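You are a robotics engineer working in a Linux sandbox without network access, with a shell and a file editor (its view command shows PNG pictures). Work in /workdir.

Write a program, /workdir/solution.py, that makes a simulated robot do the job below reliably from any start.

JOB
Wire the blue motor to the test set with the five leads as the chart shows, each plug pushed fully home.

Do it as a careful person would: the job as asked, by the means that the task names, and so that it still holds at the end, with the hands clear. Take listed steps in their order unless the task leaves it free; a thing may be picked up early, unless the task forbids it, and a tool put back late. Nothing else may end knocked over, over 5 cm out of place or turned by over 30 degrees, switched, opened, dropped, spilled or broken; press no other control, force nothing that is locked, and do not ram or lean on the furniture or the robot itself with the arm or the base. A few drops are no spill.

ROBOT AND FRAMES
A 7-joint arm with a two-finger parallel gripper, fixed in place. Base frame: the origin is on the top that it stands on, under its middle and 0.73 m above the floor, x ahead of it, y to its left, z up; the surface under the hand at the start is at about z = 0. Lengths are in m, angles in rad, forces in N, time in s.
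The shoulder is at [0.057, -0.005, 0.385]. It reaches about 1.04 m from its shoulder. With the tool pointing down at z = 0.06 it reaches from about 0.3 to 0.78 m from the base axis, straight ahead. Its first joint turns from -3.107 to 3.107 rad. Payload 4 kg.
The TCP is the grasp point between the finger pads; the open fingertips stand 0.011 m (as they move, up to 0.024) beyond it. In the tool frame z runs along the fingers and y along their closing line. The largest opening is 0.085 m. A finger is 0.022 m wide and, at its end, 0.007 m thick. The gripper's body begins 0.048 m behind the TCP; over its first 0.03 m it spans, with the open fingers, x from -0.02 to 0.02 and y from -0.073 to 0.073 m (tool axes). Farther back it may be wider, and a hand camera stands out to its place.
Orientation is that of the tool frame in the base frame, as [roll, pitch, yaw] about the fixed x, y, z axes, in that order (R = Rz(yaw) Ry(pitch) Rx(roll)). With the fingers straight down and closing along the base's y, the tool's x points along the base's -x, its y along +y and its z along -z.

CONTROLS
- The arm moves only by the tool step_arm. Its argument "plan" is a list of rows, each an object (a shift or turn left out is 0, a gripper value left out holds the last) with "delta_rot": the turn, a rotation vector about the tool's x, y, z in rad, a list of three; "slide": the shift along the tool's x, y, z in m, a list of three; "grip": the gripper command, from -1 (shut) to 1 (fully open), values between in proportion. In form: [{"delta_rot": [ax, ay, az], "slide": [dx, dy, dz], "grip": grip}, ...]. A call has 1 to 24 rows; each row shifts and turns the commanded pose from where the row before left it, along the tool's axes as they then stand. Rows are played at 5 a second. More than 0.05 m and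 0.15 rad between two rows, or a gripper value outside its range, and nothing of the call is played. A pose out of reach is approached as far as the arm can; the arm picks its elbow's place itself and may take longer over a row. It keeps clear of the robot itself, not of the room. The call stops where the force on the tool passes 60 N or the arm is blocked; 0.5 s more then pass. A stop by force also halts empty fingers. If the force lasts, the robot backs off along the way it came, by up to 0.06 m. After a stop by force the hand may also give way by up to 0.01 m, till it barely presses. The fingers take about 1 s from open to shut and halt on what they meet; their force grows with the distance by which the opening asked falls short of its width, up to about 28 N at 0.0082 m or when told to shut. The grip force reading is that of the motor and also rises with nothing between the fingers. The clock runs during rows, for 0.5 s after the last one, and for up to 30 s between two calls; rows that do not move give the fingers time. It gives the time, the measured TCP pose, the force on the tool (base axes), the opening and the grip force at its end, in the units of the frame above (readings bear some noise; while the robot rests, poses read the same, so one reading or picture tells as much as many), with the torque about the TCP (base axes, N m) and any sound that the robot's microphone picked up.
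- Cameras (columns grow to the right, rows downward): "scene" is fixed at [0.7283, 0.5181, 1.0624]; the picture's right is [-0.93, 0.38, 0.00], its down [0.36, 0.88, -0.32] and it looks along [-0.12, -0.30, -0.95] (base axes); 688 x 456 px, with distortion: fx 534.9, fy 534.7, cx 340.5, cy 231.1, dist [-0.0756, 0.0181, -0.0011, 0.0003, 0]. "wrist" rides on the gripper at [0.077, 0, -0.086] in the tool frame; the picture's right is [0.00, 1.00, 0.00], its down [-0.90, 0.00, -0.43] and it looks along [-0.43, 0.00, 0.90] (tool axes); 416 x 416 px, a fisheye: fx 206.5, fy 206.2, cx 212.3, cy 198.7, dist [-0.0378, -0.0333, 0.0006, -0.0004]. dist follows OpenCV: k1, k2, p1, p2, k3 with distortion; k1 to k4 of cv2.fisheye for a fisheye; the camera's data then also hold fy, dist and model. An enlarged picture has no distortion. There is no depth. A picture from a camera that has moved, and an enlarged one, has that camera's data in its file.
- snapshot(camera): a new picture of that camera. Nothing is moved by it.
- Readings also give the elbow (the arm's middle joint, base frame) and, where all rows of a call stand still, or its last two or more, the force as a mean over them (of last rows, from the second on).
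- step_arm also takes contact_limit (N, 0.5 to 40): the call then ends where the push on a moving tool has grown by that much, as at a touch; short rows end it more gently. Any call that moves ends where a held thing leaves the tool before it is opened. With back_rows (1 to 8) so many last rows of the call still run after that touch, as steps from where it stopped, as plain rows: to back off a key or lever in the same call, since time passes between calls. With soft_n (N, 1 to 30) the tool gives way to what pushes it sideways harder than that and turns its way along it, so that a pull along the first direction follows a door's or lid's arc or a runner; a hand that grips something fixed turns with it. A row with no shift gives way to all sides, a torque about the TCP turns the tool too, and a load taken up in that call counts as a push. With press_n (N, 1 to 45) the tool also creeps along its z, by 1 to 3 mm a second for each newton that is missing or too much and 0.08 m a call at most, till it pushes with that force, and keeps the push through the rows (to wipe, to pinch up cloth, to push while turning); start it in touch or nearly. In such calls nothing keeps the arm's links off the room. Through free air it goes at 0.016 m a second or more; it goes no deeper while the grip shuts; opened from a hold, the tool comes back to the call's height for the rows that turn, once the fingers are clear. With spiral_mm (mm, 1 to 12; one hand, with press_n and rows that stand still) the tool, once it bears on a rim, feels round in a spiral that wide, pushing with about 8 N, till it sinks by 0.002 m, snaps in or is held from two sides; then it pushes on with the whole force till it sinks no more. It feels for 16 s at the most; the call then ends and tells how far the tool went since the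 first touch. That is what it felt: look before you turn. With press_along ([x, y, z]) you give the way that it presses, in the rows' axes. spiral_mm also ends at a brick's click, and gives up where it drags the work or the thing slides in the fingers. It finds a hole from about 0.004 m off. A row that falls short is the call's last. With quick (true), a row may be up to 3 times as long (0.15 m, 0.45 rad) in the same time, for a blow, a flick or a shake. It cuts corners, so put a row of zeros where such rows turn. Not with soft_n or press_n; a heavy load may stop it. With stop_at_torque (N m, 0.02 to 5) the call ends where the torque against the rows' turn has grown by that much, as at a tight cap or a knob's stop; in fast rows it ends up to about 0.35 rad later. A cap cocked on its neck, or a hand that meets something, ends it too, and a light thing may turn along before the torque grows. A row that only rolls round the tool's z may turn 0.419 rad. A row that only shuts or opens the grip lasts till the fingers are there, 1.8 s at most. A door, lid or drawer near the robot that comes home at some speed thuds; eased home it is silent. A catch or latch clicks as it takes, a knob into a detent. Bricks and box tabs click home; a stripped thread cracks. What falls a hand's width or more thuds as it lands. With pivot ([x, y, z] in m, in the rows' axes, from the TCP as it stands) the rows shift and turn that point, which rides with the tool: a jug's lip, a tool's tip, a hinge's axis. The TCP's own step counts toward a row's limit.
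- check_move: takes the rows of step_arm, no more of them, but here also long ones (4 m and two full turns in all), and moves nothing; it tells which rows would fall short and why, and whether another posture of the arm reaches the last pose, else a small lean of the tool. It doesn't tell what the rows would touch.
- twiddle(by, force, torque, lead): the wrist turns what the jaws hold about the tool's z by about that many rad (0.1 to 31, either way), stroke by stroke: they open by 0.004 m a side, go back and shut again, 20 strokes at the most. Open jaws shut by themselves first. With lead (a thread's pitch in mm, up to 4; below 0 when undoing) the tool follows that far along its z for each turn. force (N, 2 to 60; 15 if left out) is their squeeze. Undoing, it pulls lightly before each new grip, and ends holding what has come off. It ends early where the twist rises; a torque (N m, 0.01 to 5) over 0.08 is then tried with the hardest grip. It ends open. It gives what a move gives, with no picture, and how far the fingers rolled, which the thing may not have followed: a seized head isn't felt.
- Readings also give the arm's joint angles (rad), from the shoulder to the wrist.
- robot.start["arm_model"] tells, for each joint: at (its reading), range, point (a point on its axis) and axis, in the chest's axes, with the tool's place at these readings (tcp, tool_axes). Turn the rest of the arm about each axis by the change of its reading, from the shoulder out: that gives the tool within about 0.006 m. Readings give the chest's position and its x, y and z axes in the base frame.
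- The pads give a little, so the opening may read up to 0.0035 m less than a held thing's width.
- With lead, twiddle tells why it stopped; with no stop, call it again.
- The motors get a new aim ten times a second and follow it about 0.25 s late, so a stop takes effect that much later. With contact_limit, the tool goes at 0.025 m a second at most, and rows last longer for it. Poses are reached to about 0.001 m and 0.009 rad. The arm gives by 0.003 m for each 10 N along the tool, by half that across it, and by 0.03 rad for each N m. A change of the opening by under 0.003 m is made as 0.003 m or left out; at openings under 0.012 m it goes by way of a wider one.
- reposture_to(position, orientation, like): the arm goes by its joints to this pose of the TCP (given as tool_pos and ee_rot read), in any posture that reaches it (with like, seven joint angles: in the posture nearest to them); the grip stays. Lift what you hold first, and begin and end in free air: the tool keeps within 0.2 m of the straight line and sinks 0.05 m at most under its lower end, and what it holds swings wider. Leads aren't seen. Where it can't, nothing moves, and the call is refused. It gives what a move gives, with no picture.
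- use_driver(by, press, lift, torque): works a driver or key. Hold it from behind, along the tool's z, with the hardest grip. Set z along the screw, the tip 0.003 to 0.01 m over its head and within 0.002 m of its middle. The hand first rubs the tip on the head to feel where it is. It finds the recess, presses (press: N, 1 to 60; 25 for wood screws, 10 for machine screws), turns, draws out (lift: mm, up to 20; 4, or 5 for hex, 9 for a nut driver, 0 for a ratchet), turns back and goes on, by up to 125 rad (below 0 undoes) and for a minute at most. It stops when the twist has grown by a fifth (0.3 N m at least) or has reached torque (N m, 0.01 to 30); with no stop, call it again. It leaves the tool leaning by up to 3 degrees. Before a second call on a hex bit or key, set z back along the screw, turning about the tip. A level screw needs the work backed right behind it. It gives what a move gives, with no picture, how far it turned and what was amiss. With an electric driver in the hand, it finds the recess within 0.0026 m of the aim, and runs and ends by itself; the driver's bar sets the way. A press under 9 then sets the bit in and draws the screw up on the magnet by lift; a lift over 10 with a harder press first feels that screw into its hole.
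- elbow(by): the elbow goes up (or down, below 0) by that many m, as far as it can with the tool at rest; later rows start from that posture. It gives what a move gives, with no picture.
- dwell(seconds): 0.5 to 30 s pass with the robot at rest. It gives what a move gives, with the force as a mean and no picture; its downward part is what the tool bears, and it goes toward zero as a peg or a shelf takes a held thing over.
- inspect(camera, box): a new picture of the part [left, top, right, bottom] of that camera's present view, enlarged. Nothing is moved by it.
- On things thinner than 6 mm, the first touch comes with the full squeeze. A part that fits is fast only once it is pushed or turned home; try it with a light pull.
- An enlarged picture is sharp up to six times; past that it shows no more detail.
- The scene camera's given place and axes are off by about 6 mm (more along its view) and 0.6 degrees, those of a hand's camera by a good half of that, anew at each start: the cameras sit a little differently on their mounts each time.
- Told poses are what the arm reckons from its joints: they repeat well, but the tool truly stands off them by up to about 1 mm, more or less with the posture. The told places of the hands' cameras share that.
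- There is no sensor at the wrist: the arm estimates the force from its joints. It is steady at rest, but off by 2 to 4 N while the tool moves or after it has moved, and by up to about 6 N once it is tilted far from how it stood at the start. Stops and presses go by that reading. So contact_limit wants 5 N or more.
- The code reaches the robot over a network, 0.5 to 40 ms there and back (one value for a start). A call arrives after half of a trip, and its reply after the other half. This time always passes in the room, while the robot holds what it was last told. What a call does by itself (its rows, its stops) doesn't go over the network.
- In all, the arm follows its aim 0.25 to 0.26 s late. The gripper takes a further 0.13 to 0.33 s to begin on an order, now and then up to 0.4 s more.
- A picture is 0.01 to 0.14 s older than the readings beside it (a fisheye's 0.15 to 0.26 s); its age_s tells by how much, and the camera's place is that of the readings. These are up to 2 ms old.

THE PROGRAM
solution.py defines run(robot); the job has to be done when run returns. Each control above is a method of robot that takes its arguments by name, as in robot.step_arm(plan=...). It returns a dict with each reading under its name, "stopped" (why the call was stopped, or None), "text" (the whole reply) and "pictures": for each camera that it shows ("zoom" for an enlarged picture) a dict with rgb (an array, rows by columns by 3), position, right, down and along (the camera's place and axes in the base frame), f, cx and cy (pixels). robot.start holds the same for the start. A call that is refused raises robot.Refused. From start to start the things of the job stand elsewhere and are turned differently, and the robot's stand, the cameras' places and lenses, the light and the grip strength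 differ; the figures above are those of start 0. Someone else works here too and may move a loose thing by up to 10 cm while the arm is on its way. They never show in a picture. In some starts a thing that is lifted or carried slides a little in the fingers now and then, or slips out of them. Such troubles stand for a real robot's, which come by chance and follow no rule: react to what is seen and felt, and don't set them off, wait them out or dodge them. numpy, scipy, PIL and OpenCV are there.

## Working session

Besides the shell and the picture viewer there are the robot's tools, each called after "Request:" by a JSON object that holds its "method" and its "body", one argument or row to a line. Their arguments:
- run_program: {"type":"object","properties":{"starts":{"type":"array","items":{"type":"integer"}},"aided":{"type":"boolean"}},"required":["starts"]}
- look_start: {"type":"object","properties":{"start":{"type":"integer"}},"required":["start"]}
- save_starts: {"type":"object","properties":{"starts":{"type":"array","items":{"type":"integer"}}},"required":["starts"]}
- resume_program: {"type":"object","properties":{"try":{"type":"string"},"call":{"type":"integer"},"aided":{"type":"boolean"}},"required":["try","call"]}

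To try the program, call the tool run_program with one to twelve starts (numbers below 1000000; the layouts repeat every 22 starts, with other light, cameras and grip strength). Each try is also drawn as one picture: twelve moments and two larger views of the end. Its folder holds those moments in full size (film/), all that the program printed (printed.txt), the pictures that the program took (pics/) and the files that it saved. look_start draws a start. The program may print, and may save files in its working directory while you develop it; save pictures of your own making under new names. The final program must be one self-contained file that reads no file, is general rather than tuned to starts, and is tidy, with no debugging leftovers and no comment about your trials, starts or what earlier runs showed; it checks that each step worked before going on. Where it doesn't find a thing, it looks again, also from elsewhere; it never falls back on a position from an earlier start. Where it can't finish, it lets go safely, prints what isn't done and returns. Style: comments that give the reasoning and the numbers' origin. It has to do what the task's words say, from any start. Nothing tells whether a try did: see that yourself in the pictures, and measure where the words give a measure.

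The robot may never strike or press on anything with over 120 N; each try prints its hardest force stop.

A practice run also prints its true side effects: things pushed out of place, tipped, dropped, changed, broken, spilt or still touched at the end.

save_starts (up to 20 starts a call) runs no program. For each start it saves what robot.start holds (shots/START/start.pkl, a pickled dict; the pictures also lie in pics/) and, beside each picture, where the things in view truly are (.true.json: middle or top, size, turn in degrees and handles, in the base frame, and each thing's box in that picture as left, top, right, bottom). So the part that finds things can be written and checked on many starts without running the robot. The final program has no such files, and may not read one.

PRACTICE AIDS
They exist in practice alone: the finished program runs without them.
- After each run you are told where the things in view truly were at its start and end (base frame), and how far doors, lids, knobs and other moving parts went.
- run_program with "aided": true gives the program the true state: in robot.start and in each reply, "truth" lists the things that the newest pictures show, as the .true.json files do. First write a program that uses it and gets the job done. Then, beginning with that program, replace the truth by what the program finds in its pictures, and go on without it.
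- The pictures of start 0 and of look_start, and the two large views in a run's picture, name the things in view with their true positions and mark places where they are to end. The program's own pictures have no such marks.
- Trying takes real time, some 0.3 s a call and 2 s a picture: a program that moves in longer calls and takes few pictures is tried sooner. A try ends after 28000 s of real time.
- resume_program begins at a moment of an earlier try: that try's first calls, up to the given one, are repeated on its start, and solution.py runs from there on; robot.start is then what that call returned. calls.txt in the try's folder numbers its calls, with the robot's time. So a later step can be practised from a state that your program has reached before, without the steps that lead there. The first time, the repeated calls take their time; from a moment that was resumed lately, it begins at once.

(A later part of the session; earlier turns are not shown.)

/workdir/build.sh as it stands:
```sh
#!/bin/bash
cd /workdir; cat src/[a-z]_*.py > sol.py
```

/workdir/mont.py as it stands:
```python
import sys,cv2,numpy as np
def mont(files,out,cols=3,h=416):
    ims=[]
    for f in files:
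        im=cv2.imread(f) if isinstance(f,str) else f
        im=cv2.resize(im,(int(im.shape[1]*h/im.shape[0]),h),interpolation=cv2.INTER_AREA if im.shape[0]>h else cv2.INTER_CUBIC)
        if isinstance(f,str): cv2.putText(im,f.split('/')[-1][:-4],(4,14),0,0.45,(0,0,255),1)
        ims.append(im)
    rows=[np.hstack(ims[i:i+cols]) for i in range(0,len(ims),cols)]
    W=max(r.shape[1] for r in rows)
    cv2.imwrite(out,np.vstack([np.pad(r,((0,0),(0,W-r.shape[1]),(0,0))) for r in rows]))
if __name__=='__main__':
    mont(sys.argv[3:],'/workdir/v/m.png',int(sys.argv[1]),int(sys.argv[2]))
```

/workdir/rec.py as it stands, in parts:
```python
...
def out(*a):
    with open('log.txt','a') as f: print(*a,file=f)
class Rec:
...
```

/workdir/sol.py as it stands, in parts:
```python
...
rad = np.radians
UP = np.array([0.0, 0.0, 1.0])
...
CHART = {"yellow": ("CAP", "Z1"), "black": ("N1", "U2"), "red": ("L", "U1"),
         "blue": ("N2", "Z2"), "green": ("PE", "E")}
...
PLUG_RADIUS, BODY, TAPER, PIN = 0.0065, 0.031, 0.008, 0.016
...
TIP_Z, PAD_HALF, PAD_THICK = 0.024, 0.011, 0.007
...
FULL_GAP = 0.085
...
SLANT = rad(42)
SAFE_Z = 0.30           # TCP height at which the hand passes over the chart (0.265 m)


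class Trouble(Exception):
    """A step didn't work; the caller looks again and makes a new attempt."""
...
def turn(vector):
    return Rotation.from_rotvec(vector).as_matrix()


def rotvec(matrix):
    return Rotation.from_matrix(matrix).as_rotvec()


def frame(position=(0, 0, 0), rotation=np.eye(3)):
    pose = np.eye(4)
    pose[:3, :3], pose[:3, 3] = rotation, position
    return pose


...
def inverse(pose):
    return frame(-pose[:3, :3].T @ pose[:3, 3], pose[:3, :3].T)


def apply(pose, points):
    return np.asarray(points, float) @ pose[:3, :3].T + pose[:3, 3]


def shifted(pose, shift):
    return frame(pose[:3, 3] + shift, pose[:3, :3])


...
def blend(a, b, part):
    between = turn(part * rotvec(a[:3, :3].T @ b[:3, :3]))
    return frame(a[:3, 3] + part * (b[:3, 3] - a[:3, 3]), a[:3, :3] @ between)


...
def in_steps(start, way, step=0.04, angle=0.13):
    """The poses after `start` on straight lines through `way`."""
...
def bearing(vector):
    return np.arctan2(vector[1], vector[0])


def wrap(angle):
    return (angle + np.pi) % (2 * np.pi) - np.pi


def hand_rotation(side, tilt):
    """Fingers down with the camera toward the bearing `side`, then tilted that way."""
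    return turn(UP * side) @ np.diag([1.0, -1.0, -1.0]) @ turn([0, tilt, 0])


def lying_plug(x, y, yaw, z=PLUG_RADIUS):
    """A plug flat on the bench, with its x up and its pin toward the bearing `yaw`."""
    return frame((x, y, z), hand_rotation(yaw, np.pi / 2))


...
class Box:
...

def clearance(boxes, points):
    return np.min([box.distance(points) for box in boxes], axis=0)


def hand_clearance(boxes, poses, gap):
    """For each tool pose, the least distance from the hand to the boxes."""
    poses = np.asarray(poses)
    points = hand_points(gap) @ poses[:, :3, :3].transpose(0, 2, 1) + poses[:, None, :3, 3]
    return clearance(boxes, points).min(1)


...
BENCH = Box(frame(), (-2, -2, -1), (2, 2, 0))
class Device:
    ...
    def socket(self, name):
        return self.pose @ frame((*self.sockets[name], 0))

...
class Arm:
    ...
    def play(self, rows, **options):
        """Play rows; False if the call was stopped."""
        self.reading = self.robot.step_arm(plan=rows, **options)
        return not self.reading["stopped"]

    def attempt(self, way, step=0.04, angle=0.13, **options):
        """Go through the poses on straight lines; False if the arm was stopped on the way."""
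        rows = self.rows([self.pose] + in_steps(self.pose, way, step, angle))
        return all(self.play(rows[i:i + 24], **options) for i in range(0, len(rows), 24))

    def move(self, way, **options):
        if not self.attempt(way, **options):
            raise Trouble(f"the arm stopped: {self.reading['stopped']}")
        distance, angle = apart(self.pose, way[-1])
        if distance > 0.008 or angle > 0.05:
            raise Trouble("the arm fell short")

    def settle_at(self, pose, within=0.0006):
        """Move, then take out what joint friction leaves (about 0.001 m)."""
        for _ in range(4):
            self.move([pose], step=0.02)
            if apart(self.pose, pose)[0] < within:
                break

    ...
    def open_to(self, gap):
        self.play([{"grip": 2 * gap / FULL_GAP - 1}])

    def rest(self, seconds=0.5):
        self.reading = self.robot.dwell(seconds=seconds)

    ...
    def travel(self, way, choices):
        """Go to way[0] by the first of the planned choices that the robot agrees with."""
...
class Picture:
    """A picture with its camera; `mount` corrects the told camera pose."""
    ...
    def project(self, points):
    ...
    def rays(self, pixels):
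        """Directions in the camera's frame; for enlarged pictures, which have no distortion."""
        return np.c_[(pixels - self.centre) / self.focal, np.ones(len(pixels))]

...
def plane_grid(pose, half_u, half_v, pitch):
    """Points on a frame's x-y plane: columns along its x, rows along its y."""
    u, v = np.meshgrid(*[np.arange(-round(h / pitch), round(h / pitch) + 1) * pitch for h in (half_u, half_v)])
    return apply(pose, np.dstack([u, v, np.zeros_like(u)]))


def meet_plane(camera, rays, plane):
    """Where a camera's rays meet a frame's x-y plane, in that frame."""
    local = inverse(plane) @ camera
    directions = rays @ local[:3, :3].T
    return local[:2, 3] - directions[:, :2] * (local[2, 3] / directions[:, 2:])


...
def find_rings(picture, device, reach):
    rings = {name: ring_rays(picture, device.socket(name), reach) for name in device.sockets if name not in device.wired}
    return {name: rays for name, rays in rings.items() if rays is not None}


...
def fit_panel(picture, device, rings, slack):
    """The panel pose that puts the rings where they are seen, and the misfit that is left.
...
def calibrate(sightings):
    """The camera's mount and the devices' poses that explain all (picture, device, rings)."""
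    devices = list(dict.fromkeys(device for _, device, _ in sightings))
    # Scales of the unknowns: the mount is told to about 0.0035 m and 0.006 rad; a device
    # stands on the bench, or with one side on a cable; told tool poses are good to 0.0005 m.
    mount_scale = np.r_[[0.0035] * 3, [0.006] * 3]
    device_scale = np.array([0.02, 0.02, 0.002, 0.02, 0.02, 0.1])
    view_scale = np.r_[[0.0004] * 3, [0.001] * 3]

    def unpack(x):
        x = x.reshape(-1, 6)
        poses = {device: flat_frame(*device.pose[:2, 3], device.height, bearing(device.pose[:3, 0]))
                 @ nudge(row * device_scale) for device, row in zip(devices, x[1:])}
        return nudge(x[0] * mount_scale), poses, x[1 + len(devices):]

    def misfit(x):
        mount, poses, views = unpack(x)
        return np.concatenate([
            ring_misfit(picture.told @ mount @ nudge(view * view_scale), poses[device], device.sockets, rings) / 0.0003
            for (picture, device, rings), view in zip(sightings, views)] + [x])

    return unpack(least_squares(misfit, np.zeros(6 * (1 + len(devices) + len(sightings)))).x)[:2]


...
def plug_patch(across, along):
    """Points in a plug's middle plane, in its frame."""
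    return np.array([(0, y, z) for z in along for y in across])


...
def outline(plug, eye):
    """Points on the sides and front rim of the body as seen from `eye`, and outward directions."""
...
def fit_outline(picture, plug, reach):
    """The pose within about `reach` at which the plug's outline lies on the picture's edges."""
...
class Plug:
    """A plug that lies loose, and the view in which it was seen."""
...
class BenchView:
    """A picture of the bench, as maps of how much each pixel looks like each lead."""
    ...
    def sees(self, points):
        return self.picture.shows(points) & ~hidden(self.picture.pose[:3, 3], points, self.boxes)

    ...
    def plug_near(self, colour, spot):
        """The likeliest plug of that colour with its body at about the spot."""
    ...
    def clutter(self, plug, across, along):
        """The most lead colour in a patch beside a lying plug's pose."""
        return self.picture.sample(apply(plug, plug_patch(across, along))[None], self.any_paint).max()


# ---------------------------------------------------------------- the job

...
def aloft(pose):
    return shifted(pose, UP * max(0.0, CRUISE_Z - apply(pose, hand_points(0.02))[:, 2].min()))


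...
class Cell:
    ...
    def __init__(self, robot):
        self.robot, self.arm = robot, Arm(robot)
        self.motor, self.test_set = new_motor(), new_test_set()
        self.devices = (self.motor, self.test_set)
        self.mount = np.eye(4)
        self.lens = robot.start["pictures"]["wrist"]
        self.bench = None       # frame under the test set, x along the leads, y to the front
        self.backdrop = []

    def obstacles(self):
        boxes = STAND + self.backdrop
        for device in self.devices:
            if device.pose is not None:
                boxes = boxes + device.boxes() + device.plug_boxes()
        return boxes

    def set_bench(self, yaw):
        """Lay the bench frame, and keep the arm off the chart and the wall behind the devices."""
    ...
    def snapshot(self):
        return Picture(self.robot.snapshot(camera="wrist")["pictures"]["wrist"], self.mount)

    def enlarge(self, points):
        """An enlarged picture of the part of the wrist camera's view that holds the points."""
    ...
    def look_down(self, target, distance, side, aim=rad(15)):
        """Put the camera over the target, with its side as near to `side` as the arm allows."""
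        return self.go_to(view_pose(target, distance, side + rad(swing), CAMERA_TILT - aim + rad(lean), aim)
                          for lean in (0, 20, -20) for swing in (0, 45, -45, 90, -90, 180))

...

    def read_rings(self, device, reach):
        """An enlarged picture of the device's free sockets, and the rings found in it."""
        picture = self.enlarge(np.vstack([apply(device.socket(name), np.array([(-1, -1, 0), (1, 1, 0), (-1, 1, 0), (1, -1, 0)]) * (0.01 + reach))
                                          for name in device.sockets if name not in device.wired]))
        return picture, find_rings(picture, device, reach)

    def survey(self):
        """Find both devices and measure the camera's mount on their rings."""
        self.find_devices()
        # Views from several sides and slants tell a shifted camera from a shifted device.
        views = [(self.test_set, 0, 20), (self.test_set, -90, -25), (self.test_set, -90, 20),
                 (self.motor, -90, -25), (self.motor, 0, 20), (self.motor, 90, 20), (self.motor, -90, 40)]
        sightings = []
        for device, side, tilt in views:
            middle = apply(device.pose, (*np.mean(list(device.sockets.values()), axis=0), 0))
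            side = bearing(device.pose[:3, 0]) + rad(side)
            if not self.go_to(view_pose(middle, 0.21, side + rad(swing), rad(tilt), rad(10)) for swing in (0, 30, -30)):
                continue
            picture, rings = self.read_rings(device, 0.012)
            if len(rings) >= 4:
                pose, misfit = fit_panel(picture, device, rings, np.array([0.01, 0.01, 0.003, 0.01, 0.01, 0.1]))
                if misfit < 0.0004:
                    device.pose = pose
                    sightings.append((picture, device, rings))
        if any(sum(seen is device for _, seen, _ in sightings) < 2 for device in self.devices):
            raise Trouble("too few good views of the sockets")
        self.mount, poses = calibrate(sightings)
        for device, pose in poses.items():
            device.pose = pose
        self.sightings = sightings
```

```bash
cd /workdir && python3 - <<'EOF'
import re
p='src/a_base.py';s=open(p).read()
s=s.replace('''SAFE_Z = 0.30           # TCP height at which the hand passes over the chart (0.265 m)
''','')
s=s.replace('''def clearance(boxes, points):''','''def finger_boxes(pose, gap):
    """Boxes that hold all that the camera sees of the hand; opening draws the tips back."""
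    tip = TIP_Z + 0.002 - 0.013 * (gap / FULL_GAP) ** 2
    blocks = [((-0.013, gap / 2 - 0.002, -0.02), (0.013, gap / 2 + 0.015, tip)),
              ((-0.02, gap / 2 - 0.012, -0.09), (0.02, 0.08, tip - 0.036)),
              ((-0.03, 0.0, -0.12), (0.03, 0.08, -0.045))]
    return [Box(pose @ frame(rotation=turn(UP * half)), low, high) for low, high in blocks for half in (0, np.pi)]


def clearance(boxes, points):''')
open(p,'w').write(s)
p='src/d_job.py';s=open(p).read()
s=s.replace('''        self.sightings = sightings
''','').replace("# ---------------------------------------------------------------- the job","# ---------------------------------------------------------------- the workplace")
s=s.replace('''        self.sightings = sightings''','')
s+='''
    def bench_view(self, picture, centre, radius):
        return BenchView(picture, centre, radius, self.obstacles() + finger_boxes(self.arm.pose, self.arm.gap))

    def lookouts(self, device):
        """Places (u, v, camera side) in the bench frame to look down on, the device's own end first."""
        motor = apply(inverse(self.bench), self.motor.pose[:3, 3])[0]
        ends = [(motor - 0.13, 0.16, np.pi), (0.14, 0.16, 0.0)]
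        own, other = ends if device is self.motor else ends[::-1]
        return [own, (motor / 2, 0.10, -np.pi / 2), (own[0], 0.04, own[2]), other, (motor / 2, 0.2, own[2])]

    def overlook(self, u, v, side):
        """Look down on that part of the bench, and note the loose plugs there."""
        centre = apply(self.bench, (u, v, 0))
        if not self.look_down(centre, 0.38, bearing(self.bench[:3, 0]) + side):
            return []
        self.overview = self.bench_view(self.snapshot(), centre, 0.36)
        self.loose = self.overview.plugs()
        return self.loose

    def look_closer(self, plug):
        """The plug as an enlarged picture shows it, or None if there is none after all."""
        around = plane_grid(frame(plug.middle), 0.045, 0.045, 0.045).reshape(-1, 3)
        picture = self.enlarge(around)
        view = self.bench_view(picture, plug.middle, 0.06)
        seen = view.plug_near(plug.colour, plug.middle)
        if seen.likeness < 0.35 or not view.sees(seen.middle):
            return None
        return Plug(plug.colour, fit_outline(picture, seen.pose, (0, 0.0015, 0.0025, 0.06, 0, 0)), seen.likeness, view)

    def find_plug(self, colour, device):
        for u, v, side in self.lookouts(device):
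            centre = apply(self.bench, (u, v, 0))
            plugs = [plug for plug in self.overlook(u, v, side) if plug.colour == colour]
            # Sure ones first, and of a lead's two plugs the nearer.
            for plug in sorted(plugs, key=lambda plug: np.linalg.norm(plug.middle - centre) + (plug.likeness < 0.55)):
                camera = self.overview.picture
                if np.abs(camera.project(plug.middle) - camera.centre).max() > 100:
                    self.look_down(plug.middle, 0.38, bearing(self.bench[:3, 0]) + side)
                seen = self.look_closer(plug)
                if seen:
                    self.loose = [other for other in self.loose if other is not plug]
                    return seen
        raise Trouble(f"no loose {colour} plug is to be seen")
'''
s=s.replace('''        self.backdrop = []

''','''        self.backdrop = []
        self.overview, self.loose = None, []

''')
open(p,'w').write(s)
EOF
cat > src/e_job.py <<'EOF'


# ---------------------------------------------------------------- the job

HOVER = 0.045           # height above a grip for the last look
LOOK_GAP = 0.04         # the fingers leave the plug and its surroundings in view
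OVER = PIN + 0.06       # height above a seat at which the pin passes over seated plugs


class Grip:
    """A way to take a lying plug.

    The pads meet it `back` behind its front face, tilted by `tilt` toward the camera's
    side (the pin's, unless `flip`) and rolled by `roll` about the plug.  They open to
    `gap`, and their lowest corner comes down to `floor` above the bench.
    """

    def __init__(self, back, gap, tilt=np.pi / 2 - SLANT, roll=0.0, flip=False, floor=0.0):
        self.back, self.gap, self.tilt, self.roll, self.flip, self.floor = back, gap, tilt, roll, flip, floor

    def pose(self, plug):
        sink = (PLUG_RADIUS - self.floor - (self.gap / 2 + PAD_THICK) * abs(np.sin(self.roll))) / np.cos(self.roll)
        # The plug's axis cuts a chord off the pad's lowest corner; its middle is the grip point.
        slope = np.tan(max(abs(self.tilt), 1e-3))
        ahead = (min(sink / slope, 2 * PAD_HALF) - sink * slope) / 2
        side = 1 if self.tilt >= 0 else -1
        point = np.array([-side * PAD_HALF, 0, TIP_Z]) + turn([0, -self.tilt, 0]) @ (side * ahead, 0, -sink)
        rotation = turn(plug[:3, 2] * self.roll) @ hand_rotation(bearing(plug[:3, 2]) + np.pi * self.flip, self.tilt)
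        return frame(apply(plug, (0, 0, -self.back)) - rotation @ point, rotation)

    def lands_free(self, plug, view):
        """Whether the pads come down on bare bench, and shut without catching a cable."""
        across = np.arange(0.009, self.gap / 2 + PAD_THICK + 0.0015, 0.001)
        return view.clutter(plug, np.r_[across, -across], -self.back + np.linspace(-0.006, 0.005, 12)) < 0.5


# Grips from which a plug can go straight into its socket.  Nearer than 0.018 m to the
# front the pads would meet the panel, farther than 0.025 m they would leave the body.
FINE_GRIPS = [Grip(back, gap) for gap in (0.023, 0.018) for back in (0.021, 0.0245, 0.018)]


class Wiring(Cell):
    def neighbours_clear(self, grip, plug):
        """The least distance from the hand, on its way down, to other loose plugs."""
        boxes = [box for other in self.loose if np.linalg.norm(other.middle - plug[:3, 3]) < 0.15
                 for box in other.boxes()]
        return hand_clearance(boxes, [grip.pose(plug)], grip.gap).min() if boxes else 1.0

    def descent(self, grip, plug):
        """The way down to a grip and the hand's least distance to the devices on it."""
        pose = grip.pose(plug)
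        way = [aloft(pose), shifted(pose, UP * HOVER), pose]
        return way, hand_clearance(self.obstacles(), in_steps(way[0], way[1:], step=0.02), grip.gap).min()

    def seats(self, device, socket, held):
        """Tool poses that hold the plug home, clear of seated plugs; the hand leans back if it can."""
        for lean in rad([-90, -110, -70, -135, -45, 180, 0, 135, 90, 45]):
            seat = device.socket(socket) @ frame(rotation=hand_rotation(lean, 0)) @ inverse(held)
            way = [shifted(seat, UP * OVER), seat, seat @ frame((0, 0, -0.05))]
            if hand_clearance(self.obstacles() + [BENCH], in_steps(way[0], way[1:], step=0.01), 0.02).min() > 0.002:
                yield lean, seat

    def carries(self, start, device, seat, held):
        """Ways from a grip to above a seat; the plug comes in from the front, trailing its cable."""
        lift, over = shifted(start, UP * 0.03), shifted(seat, UP * OVER)
        front = shifted(over, device.pose[:3, 1] * 0.10)
        for swing, rise in ((0.5, 0.7), (0.2, 1.0), (0.0, 1.0), (0.2, 1.4)):
            middle = frame(blend(lift, front, 0.6)[:3, 3], blend(lift, front, swing)[:3, :3])
            middle[2, 3] = lift[2, 3] + rise * (front[2, 3] - lift[2, 3])
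            way = [lift, middle, front, over]
            poses = in_steps(lift, way[1:], step=0.02)
            tips = np.array([apply(pose @ held, (0, 0, PIN)) for pose in poses])
            if min(hand_clearance(self.obstacles(), poses, 0.013).min(), clearance(self.obstacles(), tips).min()) > 0.004:
                yield way

    def approach(self, plug, device, socket):
        """Go above the plug in a posture that does for the whole way to the socket.

        Returns the grip, the hand's lean at the socket and the carry, or None.
        """
        for grip in FINE_GRIPS:
            down, room = self.descent(grip, plug.pose)
            if room > 0.006 and grip.lands_free(plug.pose, plug.view) and self.neighbours_clear(grip, plug.pose) > 0.001:
                break
        else:
            return None
        held = inverse(down[-1]) @ plug.pose
        for lean, seat in self.seats(device, socket, held):
            for carry in itertools.islice(self.carries(down[-1], device, seat, held), 2):
                way = down + carry + [seat]
                if self.arm.travel(way, self.arm.plan(way, self.obstacles() + [BENCH])):
                    return grip, lean, carry
        return None

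    def pick_up(self, plug, grip):
        """From above the plug: look once more, go down and shut.  Returns the plug's pose in the hand."""
        arm = self.arm
        arm.open_to(LOOK_GAP)
        arm.move([shifted(grip.pose(plug.pose), UP * HOVER)])
        arm.rest()
        seen = self.look_closer(plug)
        if not seen or np.linalg.norm(seen.middle - plug.middle) > 0.008 or abs(wrap(seen.yaw - plug.yaw)) > 0.25:
            raise Trouble(f"the {plug.colour} plug has moved")
        pose = grip.pose(seen.pose)
        arm.open_to(grip.gap)
        arm.settle_at(shifted(pose, UP * 0.016))
        # A touch on the bench fixes the plug's depth in the pads better than the told pose does.
        arm.attempt([shifted(pose, -UP * (0.0 if grip.floor else 0.004))], step=0.004, contact_limit=7)
        if arm.pose[2, 3] - pose[2, 3] > 0.0025:
            raise Trouble("the fingers landed on something")
        arm.open_to(0)
        return inverse(pose) @ seen.pose

    def held_pose(self, held):
        """The plug's pose in the hand, as the camera sees it now."""
        plug = self.arm.pose @ held
        picture = self.enlarge(apply(plug, plug_patch((-0.012, 0.012), (-BODY - 0.004, PIN + 0.004))))
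        return inverse(self.arm.pose) @ fit_outline(picture, plug, (0.003, 0.001, 0.003, 0, 0, 0))

    def remeasure(self, device, socket):
        """Correct the device's pose by its free rings, seen in the posture in which the plug goes in."""
        free = sorted((name for name in device.sockets if name not in device.wired),
                      key=lambda name: np.linalg.norm(np.subtract(device.sockets[name], device.sockets[socket])))
        picture, rings = self.read_rings(device, 0.005, free[:3])
        if not rings:
            raise Trouble(f"the sockets of the {device.name} are not where they were")
        pose, misfit = fit_panel(picture, device, rings, np.array([0.003, 0.003, 0.0005, 0.001, 0.001, 0.005]))
        if misfit > 0.0004:
            raise Trouble(f"the sockets of the {device.name} don't fit their pattern")
        device.pose = pose

    def push_home(self, seat):
        arm = self.arm

        def height():
            return arm.pose[2, 3] - seat[2, 3]

        arm.settle_at(shifted(seat, UP * (PIN + 0.004)))
        # The pin slides in for 0.009 m against 6 N at most, so more force means it is on the rim.
        arm.attempt([shifted(seat, UP * (PIN - 0.007))], step=0.002, contact_limit=10)
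        if height() > PIN - 0.003:
            arm.play([{}] * 3, press_n=10, spiral_mm=5, press_along=(arm.pose[:3, :3].T @ -UP).tolist())
            if height() > PIN - 0.003:
                raise Trouble("the pin didn't find the hole")
        arm.attempt([shifted(arm.pose, -UP * (height() + 0.012))], step=0.002, contact_limit=28)
        if "snap" not in arm.reading["text"]:
            raise Trouble("the plug didn't snap home")

    def wire(self, colour, device, socket):
        arm = self.arm
        plug = self.find_plug(colour, device)
        plan = self.approach(plug, device, socket)
        if not plan:
            raise Trouble(f"the {colour} plug can't be taken where it lies")
        grip, lean, carry = plan
        held = self.pick_up(plug, grip)
        if not 0.011 < arm.gap < 0.015:
            raise Trouble("the fingers didn't get the plug alone")
        self.debug("grip", held, self.held_pose(held))
        arm.move(carry, step=0.025, angle=0.1)
        arm.rest()
        self.remeasure(device, socket)
        self.debug("over", held, self.held_pose(held))
        seat = device.socket(socket) @ frame(rotation=hand_rotation(lean, 0)) @ inverse(held)
        self.push_home(seat)
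        self.debug("home", seat, arm.pose)
        arm.open_to(0.023)
        arm.move([arm.pose @ frame((0, 0, -0.05))], step=0.02)
        device.wired[socket] = colour
        arm.rest()
        self.enlarge(apply(device.socket(socket), [(-0.02, -0.02, 0), (0.02, 0.02, 0.05)]))

    def debug(self, *a):
        pass
EOF
python3 - <<'EOF'
p='/workdir/src/d_job.py';s=open(p).read()
a=s.index('    def read_rings');b=s.index('    def survey')
s=s[:a]+'''    def read_rings(self, device, reach, names):
        """An enlarged picture of those sockets, and the rings found in it."""
        around = np.vstack([plane_grid(device.socket(name), *[0.01 + reach] * 3).reshape(-1, 3) for name in names])
        picture = self.enlarge(around)
        return picture, find_rings(picture, device, reach)

'''+s[b:]
s=s.replace("self.read_rings(device, 0.012)","self.read_rings(device, 0.012, device.sockets)")
open(p,'w').write(s)
p='/workdir/src/b_see.py';s=open(p).read()
s=s.replace("device_scale = np.array([0.02, 0.02, 0.002, 0.02, 0.02, 0.1])","device_scale = np.array([0.02, 0.02, 0.002, 0.005, 0.01, 0.1])")
open(p,'w').write(s)
EOF
./build.sh
cat > exp.py <<'EOF'
from sol import *
from rec import *
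np.set_printoptions(precision=4,suppress=True,linewidth=200)
class W(Wiring):
    def debug(s,tag,a,b):
        d=inverse(a)@b;out('   DBG',tag,np.round(d[:3,3]*1000,2),np.round(np.degrees(rotvec(d[:3,:3])),1))
def run(robot):
    rb=Rec(robot);c=W(rb);rb.job=c
    c.survey()
    for dev,k,order in ((c.motor,1,list(CHART)),(c.test_set,0,['green','blue','yellow','black','red'])):
        for col in order:
            out('=====',col,dev.name)
            try: c.wire(col,dev,CHART[col][k])
            except Trouble as e:
                out('TROUBLE',e);c.arm.open_to(0.03)
    c.rise()
    out('real',time.time()-rb.t0)
EOF
python3 -c "import exp"
```

```text
(no output)
```

Request:
{"method": "run_program", "body": {
  "starts": [0,20],
  "aided": true
}}

```text
start 0: the program ran to its end; ended at 272 s after 209 calls; force stops 0; side effects: none; picture: runs/013_start0/film.png
truly, at the start (base frame, m): red test lead middle [0.563, 0.268, 0.002]; red plug middle [0.873, 0.281, 0.006], turned 30.0 degrees; red plug middle [0.254, 0.255, 0.006], turned 52.0 degrees; black test lead middle [0.631, 0.202, 0.003]; black plug middle [0.939, 0.188, 0.006], turned 84.0 degrees; black plug middle [0.326, 0.225, 0.006], turned -75.0 degrees; yellow test lead middle [0.492, 0.32, 0.002]; yellow plug middle [0.801, 0.315, 0.006], turned 62.0 degrees; yellow plug middle [0.182, 0.325, 0.006], turned 51.0 degrees; blue test lead middle [0.461, 0.215, 0.002]; blue plug middle [0.765, 0.227, 0.006], turned 109.0 degrees; blue plug middle [0.155, 0.202, 0.006], turned 93.0 degrees; green test lead middle [0.488, 0.289, 0.002]; green plug middle [0.796, 0.298, 0.006], turned 91.0 degrees; green plug middle [0.179, 0.295, 0.006], turned 80.0 degrees; blue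 motor middle [0.384, 0.061, 0.069], turned 164.0 degrees
truly, at the end (base frame, m): red test lead middle [0.564, 0.149, 0.118]; red plug middle [0.74, 0.116, 0.081], turned 99.0 degrees; red plug middle [0.416, 0.035, 0.149], turned -106.0 degrees; black test lead middle [0.631, 0.197, 0.003]; black plug middle [0.939, 0.189, 0.006], turned -63.0 degrees; black plug middle [0.325, 0.227, 0.006], turned 70.0 degrees; yellow test lead middle [0.492, 0.32, 0.002]; yellow plug middle [0.801, 0.315, 0.006], turned 62.0 degrees; yellow plug middle [0.182, 0.325, 0.006], turned 51.0 degrees; blue test lead middle [0.508, 0.153, 0.064]; blue plug middle [0.763, 0.23, 0.006], turned 93.0 degrees; blue plug middle [0.379, 0.045, 0.149], turned -106.0 degrees; green test lead middle [0.488, 0.289, 0.002]; green plug middle [0.796, 0.298, 0.006], turned 89.0 degrees; green plug middle [0.179, 0.295, 0.006], turned 79.0 degrees; motor test set middle [0.667, 0.066, 0.035], turned -172.0 degrees

start 20: the program ran to its end; ended at 295 s after 217 calls; force stops 0; side effects: none; picture: runs/013_start20/film.png
truly, at the start (base frame, m): red test lead middle [0.538, 0.395, 0.002]; red plug middle [0.847, 0.388, 0.006], turned 48.0 degrees; red plug middle [0.229, 0.403, 0.006], turned 38.0 degrees; black test lead middle [0.476, 0.339, 0.002]; black plug middle [0.785, 0.346, 0.006], turned 62.0 degrees; black plug middle [0.166, 0.333, 0.006], turned 72.0 degrees; yellow test lead middle [0.527, 0.44, 0.004]; yellow plug middle [0.834, 0.427, 0.006], turned 83.0 degrees; yellow plug middle [0.222, 0.473, 0.007], turned 172.0 degrees; blue test lead middle [0.386, 0.363, 0.002]; blue plug middle [0.696, 0.372, 0.006], turned 60.0 degrees; blue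 plug middle [0.077, 0.352, 0.006], turned 78.0 degrees; green test lead middle [0.419, 0.458, 0.002]; green plug middle [0.723, 0.453, 0.006], turned 29.0 degrees; green plug middle [0.112, 0.454, 0.006], turned 90.0 degrees; wiring chart middle [0.606, -0.018, 0.133], turned 173.0 degrees
truly, at the end (base frame, m): red test lead middle [0.529, 0.29, 0.054]; red plug middle [0.798, 0.368, 0.006], turned 110.0 degrees; red plug middle [0.369, 0.198, 0.149], turned -78.0 degrees; black test lead middle [0.476, 0.339, 0.002]; black plug middle [0.785, 0.346, 0.006], turned 70.0 degrees; black plug middle [0.166, 0.333, 0.006], turned 70.0 degrees; yellow test lead middle [0.464, 0.401, 0.049]; yellow plug middle [0.601, 0.266, 0.081], turned 96.0 degrees; yellow plug middle [0.195, 0.478, 0.006], turned 78.0 degrees; blue test lead middle [0.431, 0.324, 0.052]; blue plug middle [0.696, 0.372, 0.006], turned -22.0 degrees; blue plug middle [0.332, 0.204, 0.149], turned -9.0 degrees; green test lead middle [0.442, 0.337, 0.069]; green plug middle [0.697, 0.454, 0.006], turned 118.0 degrees; green plug middle [0.294, 0.209, 0.149], turned -9.0 degrees; motor test set middle [0.604, 0.228, 0.035], turned -174.0 degrees
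```

```bash
cd /workdir && for s in 0 20; do grep -E "=====|DBG|TROUBLE|real|REFUS" runs/013_start$s/log.txt | tr '\n' ' ' | sed 's/=====/\n/g; s/  */ /g'; echo; done; grep -A60 "===== red motor" runs/013_start0/log.txt | head -36 | cut -c1-230
```

```text
 yellow motor TROUBLE the yellow plug can't be taken where it lies 
 black motor TROUBLE the black plug can't be taken where it lies 
 red motor DBG grip [-0.56 0.34 0.86] [-0. 0. -0.] DBG over [-6.94 0.48 3.06] [-0. 0. 0.] DBG home [ 0.8 -0.76 1.06] [ 0.2 -0.5 -0.3] 
 blue motor DBG grip [-3.37 0.24 0.94] [0. 0. 0.] DBG over [-6.56 0.37 2.49] [ 0. 0. -0.] DBG home [ 1.3 -0.78 1.53] [ 0.2 -0.2 -0.1] 
 green motor TROUBLE the green plug can't be taken where it lies 
 green test set TROUBLE the green plug can't be taken where it lies 
 blue test set TROUBLE the blue plug can't be taken where it lies 
 yellow test set TROUBLE the yellow plug can't be taken where it lies 
 black test set TROUBLE the black plug has moved 
 red test set DBG grip [-0.41 0.59 -1.44] [-0. 0. -0.] DBG over [-6.94 0.18 1.54] [ 0. -0. 0.] DBG home [ 1.16 -0.91 0.11] [-0.1 -0.6 -0.2] TROUBLE the arm fell short real 266.8663287162781 

 yellow motor TROUBLE the yellow plug can't be taken where it lies 
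 black motor TROUBLE the black plug can't be taken where it lies 
 red motor DBG grip [-1.5 -0.44 0.47] [-0. 0. -0.] DBG over [-6.56 -0.01 2.61] [ 0. 0. -0.] DBG home [-0.47 -0.52 0.27] [-0.2 -0.3 -0. ] 
 blue motor DBG grip [-3.41 -0.32 0.84] [-0. 0. 0.] DBG over [-3.11 0.21 1.12] [ 0. 0. -0.] DBG home [ 0.24 -0.6 -0.15] [-0. -0.2 -0.1] 
 green motor DBG grip [ 0.15 -0.63 0.11] [ 0. 0. -0.] DBG over [-5.06 -0.04 2.68] [-0. -0. 0.] DBG home [-0.51 -0.55 -0.99] [-0.1 -0.1 -0.2] 
 green test set TROUBLE the green plug can't be taken where it lies 
 blue test set TROUBLE the blue plug can't be taken where it lies 
 yellow test set DBG grip [-5.59 0.21 2.12] [-0. -0. 0.] DBG over [-6.94 -0.21 3.22] [-0. 0. -0.] DBG home [ 0.19 -0.21 -0.86] [-0.2 -1.2 -0.5] TROUBLE the arm fell short 
 black test set TROUBLE the black plug can't be taken where it lies 
 red test set TROUBLE the red plug can't be taken where it lies real 314.014657497406 
===== red motor
58 step t 85.0 p [0.3224, 0.2391, 0.2816] F [-0.5, -0.7, 1.7] gap 0.0299 q [0.8, 0.4, 0.3, 1.9, -0.2, 1.1, 2.6] travel/move/attempt/<genexpr>/play 
59 step t 85.8 p [0.3222, 0.2391, 0.2816] F [-1.6, 0.3, -1.6] gap 0.0299 q [0.8, 0.4, 0.3, 1.9, -0.2, 1.1, 2.6] /go_to/move/attempt/<genexpr>/play 
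60 dwel t 86.8 p [0.3223, 0.2391, 0.2816] F [-1.6, 0.3, -1.6] gap 0.0299 q [0.8, 0.4, 0.3, 1.9, -0.2, 1.1, 2.6] plug/overlook/look_down/go_to/rest 
61 pic wrist f 206.5 wire/find_plug/overlook/snapshot
62 pic zoom f 1087.1 wire/find_plug/look_closer/enlarge
63 repo t 100.2 p [0.2753, 0.2557, 0.2743] F [-2.4, -1.2, 0.6] gap 0.0299 q [0.8, 0.8, 0.4, 1.6, 2.6, -1.7, -0.2] wire/approach/travel/reposture 
65 step t 101.4 p [0.2753, 0.2556, 0.2742] F [-2.4, -1.1, 0.6] gap 0.04 q [0.8, 0.8, 0.4, 1.6, 2.6, -1.7, -0.2] wire/pick_up/open_to/play 
66 step t 103.3 p [0.2754, 0.2551, 0.069] F [-1.0, 0.3, -0.3] gap 0.04 q [0.7, 1.2, 0.3, 1.6, 2.5, -1.3, -0.0] ick_up/move/attempt/<genexpr>/play 
67 dwel t 104.4 p [0.2752, 0.255, 0.069] F [-1.1, 0.3, -0.5] gap 0.04 q [0.7, 1.2, 0.3, 1.6, 2.5, -1.3, -0.0] wire/pick_up/rest 
68 pic zoom f 716.8 wire/pick_up/look_closer/enlarge
69 step t 105.8 p [0.2752, 0.2549, 0.0689] F [-1.1, 0.2, -0.5] gap 0.0228 q [0.7, 1.2, 0.3, 1.6, 2.5, -1.3, -0.0] wire/pick_up/open_to/play 
70 step t 106.8 p [0.2725, 0.256, 0.0402] F [-2.2, 2.3, -0.4] gap 0.0228 q [0.7, 1.2, 0.3, 1.5, 2.5, -1.3, -0.0] tle_at/move/attempt/<genexpr>/play 
71 step t 108.6 p [0.2737, 0.2557, 0.025] F [-2.0, 0.6, 1.2] gap 0.0228 q [0.7, 1.2, 0.3, 1.5, 2.5, -1.3, 0.0] ire/pick_up/attempt/<genexpr>/play ['stopped in row 5: the force on the tool changed by as much as was asked; the com']
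72 step t 109.7 p [0.2738, 0.2558, 0.0251] F [-2.4, 1.6, 2.1] gap 0.0129 q [0.7, 1.2, 0.3, 1.5, 2.5, -1.3, 0.0] wire/pick_up/open_to/play 
73 pic zoom f 1026.0 wire/held_pose/enlarge
   DBG grip [-0.56  0.34  0.86] [-0.  0. -0.]
74 step t 115.2 p [0.4231, 0.0628, 0.2436] F [1.3, -0.4, -0.5] gap 0.0129 q [-0.5, 0.5, -0.1, 2.2, 2.2, -0.8, 2.5] wire/move/attempt/<genexpr>/play 
75 step t 116.1 p [0.409, 0.0156, 0.2436] F [0.2, -0.6, -1.0] gap 0.0129 q [-0.6, 0.5, -0.1, 2.2, 2.3, -0.9, 2.5] wire/move/attempt/<genexpr>/play 
76 dwel t 117.1 p [0.4091, 0.0157, 0.2434] F [0.2, -0.9, -1.3] gap 0.0129 q [-0.6, 0.5, -0.1, 2.2, 2.3, -0.9, 2.5] wire/rest 
77 pic zoom f 879.3 wire/remeasure/read_rings/enlarge
78 pic zoom f 1026.0 wire/held_pose/enlarge
   DBG over [-6.94  0.48  3.06] [-0.  0.  0.]
79 step t 118.4 p [0.4089, 0.0175, 0.1884] F [-1.9, -0.1, -2.4] gap 0.0129 q [-0.7, 0.7, -0.1, 2.2, 2.2, -0.8, 2.7] tle_at/move/attempt/<genexpr>/play 
80 step t 119.2 p [0.4102, 0.0181, 0.1898] F [-0.5, 0.5, -2.7] gap 0.0129 q [-0.7, 0.7, -0.1, 2.2, 2.2, -0.8, 2.7] tle_at/move/attempt/<genexpr>/play 
81 step t 119.9 p [0.4092, 0.0186, 0.1896] F [0.9, -0.1, -2.5] gap 0.0129 q [-0.6, 0.7, -0.1, 2.2, 2.2, -0.8, 2.7] tle_at/move/attempt/<genexpr>/play 
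82 step t 120.7 p [0.4089, 0.0178, 0.1881] F [1.3, 0.4, -1.6] gap 0.0129 q [-0.7, 0.7, -0.1, 2.2, 2.1, -0.8, 2.7] tle_at/move/attempt/<genexpr>/play 
83 step t 122.2 p [0.4098, 0.0176, 0.1801] F [-1.3, -0.2, 2.9] gap 0.0129 q [-0.7, 0.7, -0.1, 2.2, 2.1, -0.8, 2.8] e/push_home/attempt/<genexpr>/play 
84 step t 125.3 p [0.41, 0.0179, 0.1678] F [1.5, 2.1, -3.2] gap 0.0129 q [-0.7, 0.7, -0.1, 2.2, 2.1, -0.7, 2.8] e/push_home/attempt/<genexpr>/play ['heard: snap', 'stopped in row 12: the force on the tool changed by as much as was
   DBG home [ 0.8  -0.76  1.06] [ 0.2 -0.5 -0.3]
85 step t 126.5 p [0.4098, 0.0175, 0.1683] F [-0.8, 1.6, -1.8] gap 0.0228 q [-0.7, 0.7, -0.1, 2.2, 2.1, -0.7, 2.8] wire/open_to/play 
86 step t 127.6 p [0.3991, -0.0152, 0.2058] F [-1.3, -1.5, -2.2] gap 0.0228 q [-0.7, 0.6, -0.1, 2.2, 2.3, -0.9, 2.7] wire/move/attempt/<genexpr>/play 
87 dwel t 128.7 p [0.3998, -0.0144, 0.2057] F [-0.6, -1.8, -1.9] gap 0.0228 q [-0.7, 0.6, -0.1, 2.2, 2.3, -0.9, 2.7] wire/rest 
88 pic zoom f 1173.4 wire/enlarge
===== blue motor
89 step t 129.7 p [0.3998, -0.0145, 0.2752] F [-0.8, -1.0, -3.9] gap 0.0228 q [-0.7, 0.4, -0.1, 2.1, 2.4, -1.1, 2.5] /go_to/rise/attempt/<genexpr>/play 
```

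View /workdir/runs/013_start20/film.png

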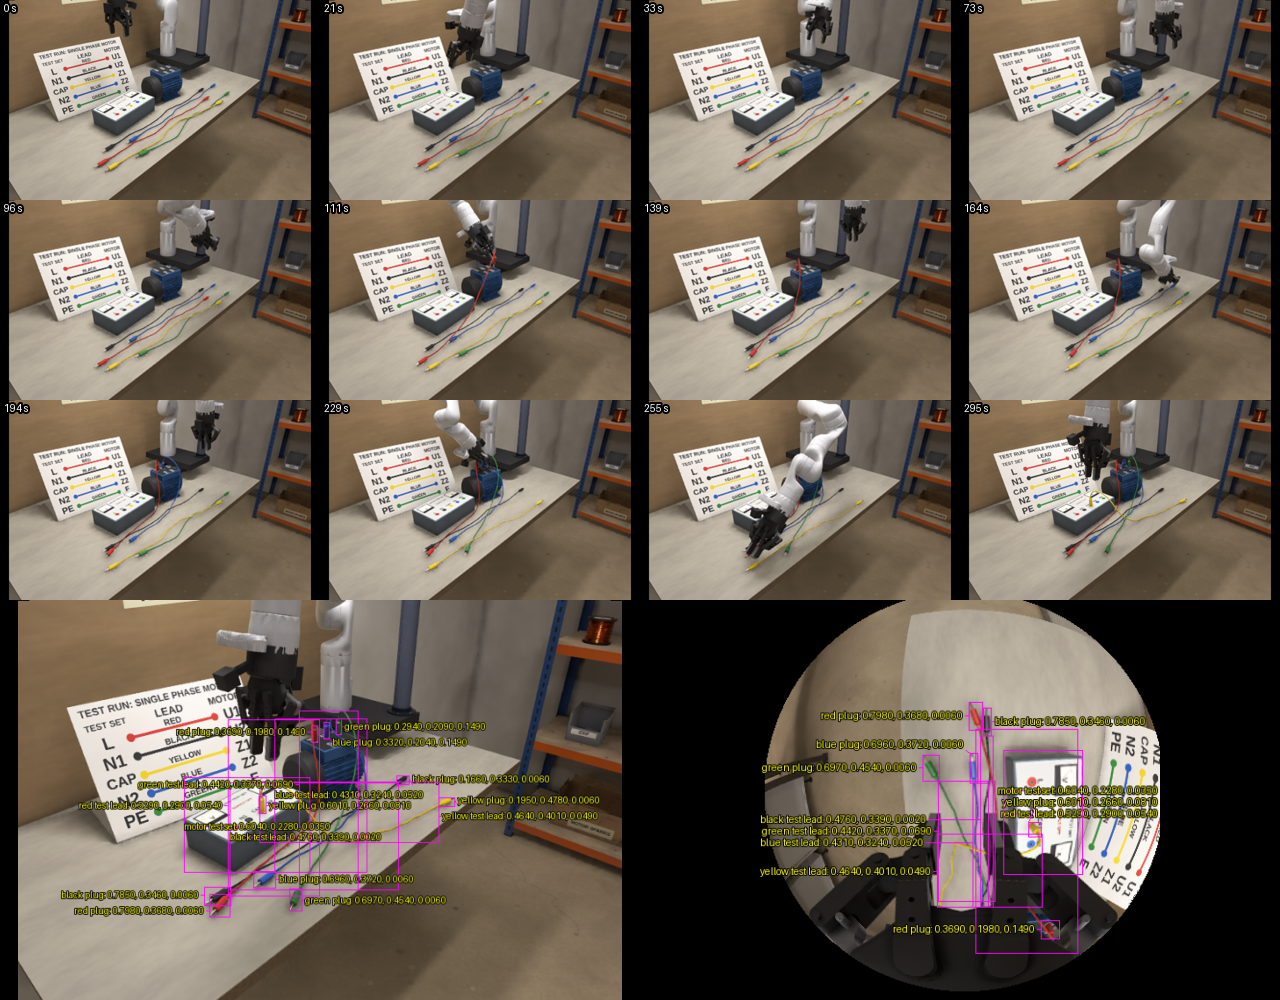

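```bash
cd /workdir && cat > lib.py <<'EOF'
from sol import *
import pickle,glob,json,time,sys
from mont import mont
np.set_printoptions(precision=4,suppress=True,linewidth=160)
class FakeRobot:
    class Refused(Exception): pass
    def __init__(s,start): s.start=start
    def check_move(s,**k): return {}
def load(f,cls=None):
    d=pickle.load(open(f,'rb'));st=d['state']
    c=(cls or Wiring)(FakeRobot(pickle.load(open(f.rsplit('/',2)[0]+'/start.pkl','rb'))))
    c.arm.reading=d['last'];c.mount=st['mount'];c.motor.pose=st['motor'];c.test_set.pose=st['test_set'];c.motor.wired,c.test_set.wired=st['wired']
    if st['bench'] is not None: c.set_bench(bearing(st['bench'][:3,0]))
    return c,Picture(d['pic'],st['mount']),d
def recs(pat,who):
    for f in sorted(glob.glob(f'runs/{pat}/rec/*.pkl')):
        if who in pickle.load(open(f,'rb'))['who']: yield f
def draw(p,pts=(),label='',col=(255,0,255)):
    im=np.ascontiguousarray(p.rgb[...,::-1].astype(np.uint8))
    for x in (p.project(pts) if len(pts) else []): cv2.circle(im,(int(x[0]*8),int(x[1]*8)),8,col,-1,cv2.LINE_AA,3)
    cv2.putText(im,label,(4,14),0,0.5,(0,0,255),1);return im
def tag(f): return f.split('/')[1].replace('_start','/')+'/'+f[-8:-4]
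EOF
cat > t.py <<'EOF'
from lib import *
ims=[]
for f in recs('013*','find_plug/look_closer'):
    c,p,d=load(f)
    ctr=apply(frame(),np.r_[meet_plane(p.pose,p.rays(np.array([[208.,208]])),frame((0,0,.0065)))[0],.0065])
    v=c.bench_view(p,ctr,0.06);q=min(v.plugs(),key=lambda q:np.linalg.norm(q.middle-ctr))
    pose=fit_outline(p,q.pose,(0,0.0015,0.0025,0.06,0,0))
    free=[int(g.lands_free(pose,v)) for g in FINE_GRIPS]
    print(tag(f),q.colour,free,'room %.4f'%c.descent(FINE_GRIPS[0],pose)[1],apply(inverse(c.bench),q.middle)[:2],round(np.degrees(q.yaw)))
    ims.append(draw(p,apply(pose,outline(pose,p.pose[:3,3])[0]),tag(f)))
mont(ims,'v/m.png',7,260)
ims=[]
for f in recs('013*','held_pose'):
    c,p,d=load(f);pl=lying_plug(0,0,0);held=inverse(FINE_GRIPS[0].pose(pl))@pl
    pose=fit_outline(p,c.arm.pose@held,(0.003, 0.001, 0.003, 0, 0, 0))
    ims.append(draw(p,apply(pose,outline(pose,p.pose[:3,3])[0]),tag(f)))
mont(ims,'v/n.png',5,380)
EOF
python3 t.py;  grep -B3 "fell short" runs/013_start0/log.txt | cut -c1-200
```

```text
013/0/0048 yellow [1, 1, 1, 1, 1, 1] room 0.0877 [-0.4903  0.2362] 175
013/0/0055 black [0, 0, 0, 0, 0, 0] room 0.0315 [-0.3407  0.1416] 178
013/0/0062 red [1, 1, 1, 1, 1, 1] room 0.0475 [-0.4145  0.1706] 180
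013/0/0099 blue [1, 1, 1, 1, 1, 1] room 0.0150 [-0.5113  0.1123] -178
013/0/0135 green [1, 1, 1, 1, 1, 1] room 0.0656 [-0.4902  0.2067] 175
013/0/0143 green [0, 0, 0, 0, 0, 0] room 0.0712 [0.1103 0.2349] 10
013/0/0150 blue [0, 0, 0, 0, 0, 0] room 0.0121 [0.0801 0.1665] 6
013/0/0157 yellow [0, 0, 0, 0, 0, 0] room 0.0955 [0.1143 0.2538] 1
013/0/0168 black [1, 1, 1, 1, 1, 1] room 0.0184 [0.2584 0.1253] -4
013/0/0182 red [1, 1, 1, 1, 1, 1] room 0.0194 [0.1338 0.2035] 21
013/20/0048 yellow [0, 0, 0, 0, 0, 0] room 0.1079 [-0.3762  0.2423] 175
013/20/0055 black [1, 1, 1, 1, 1, 1] room -0.0084 [-0.4305  0.1039] -178
013/20/0062 red [1, 1, 1, 1, 1, 1] room 0.0451 [-0.3715  0.1753] 177
013/20/0096 blue [1, 1, 1, 1, 1, 1] room 0.0474 [-0.5234  0.1252] 179
013/20/0130 green [1, 1, 1, 1, 1, 1] room 0.1074 [-0.488   0.2269] 177
013/20/0163 green [0, 0, 0, 0, 0, 0] room 0.0459 [0.0852 0.2227] 31
013/20/0170 blue [1, 1, 1, 1, 1, 1] room -0.0037 [0.0847 0.1435] 6
013/20/0177 yellow [1, 1, 1, 1, 1, 1] room 0.0572 [0.2221 0.2002] 0
013/20/0209 black [0, 0, 0, 0, 0, 0] room -0.0119 [0.1732 0.1158] 2
013/20/0216 red [0, 0, 0, 0, 0, 0] room -0.0063 [0.1863 0.137 ] 21
   DBG home [ 1.16 -0.91  0.11] [-0.1 -0.6 -0.2]
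206 step t 266.9 p [0.7434, 0.0971, 0.0994] F [0.2, 0.2, -2.7] gap 0.0228 q [-0.1, 1.5, 0.3, 0.4, -1.0, 1.6, -1.1] wire/open_to/play 
207 step t 268.3 p [0.7467, 0.0653, 0.1231] F [-0.5, -0.5, -1.7] gap 0.0228 q [-0.2, 1.5, 0.3, 0.2, -0.9, 1.7, -1.2] wire/move/attempt/<genexpr>/play 
TROUBLE the arm fell short
```

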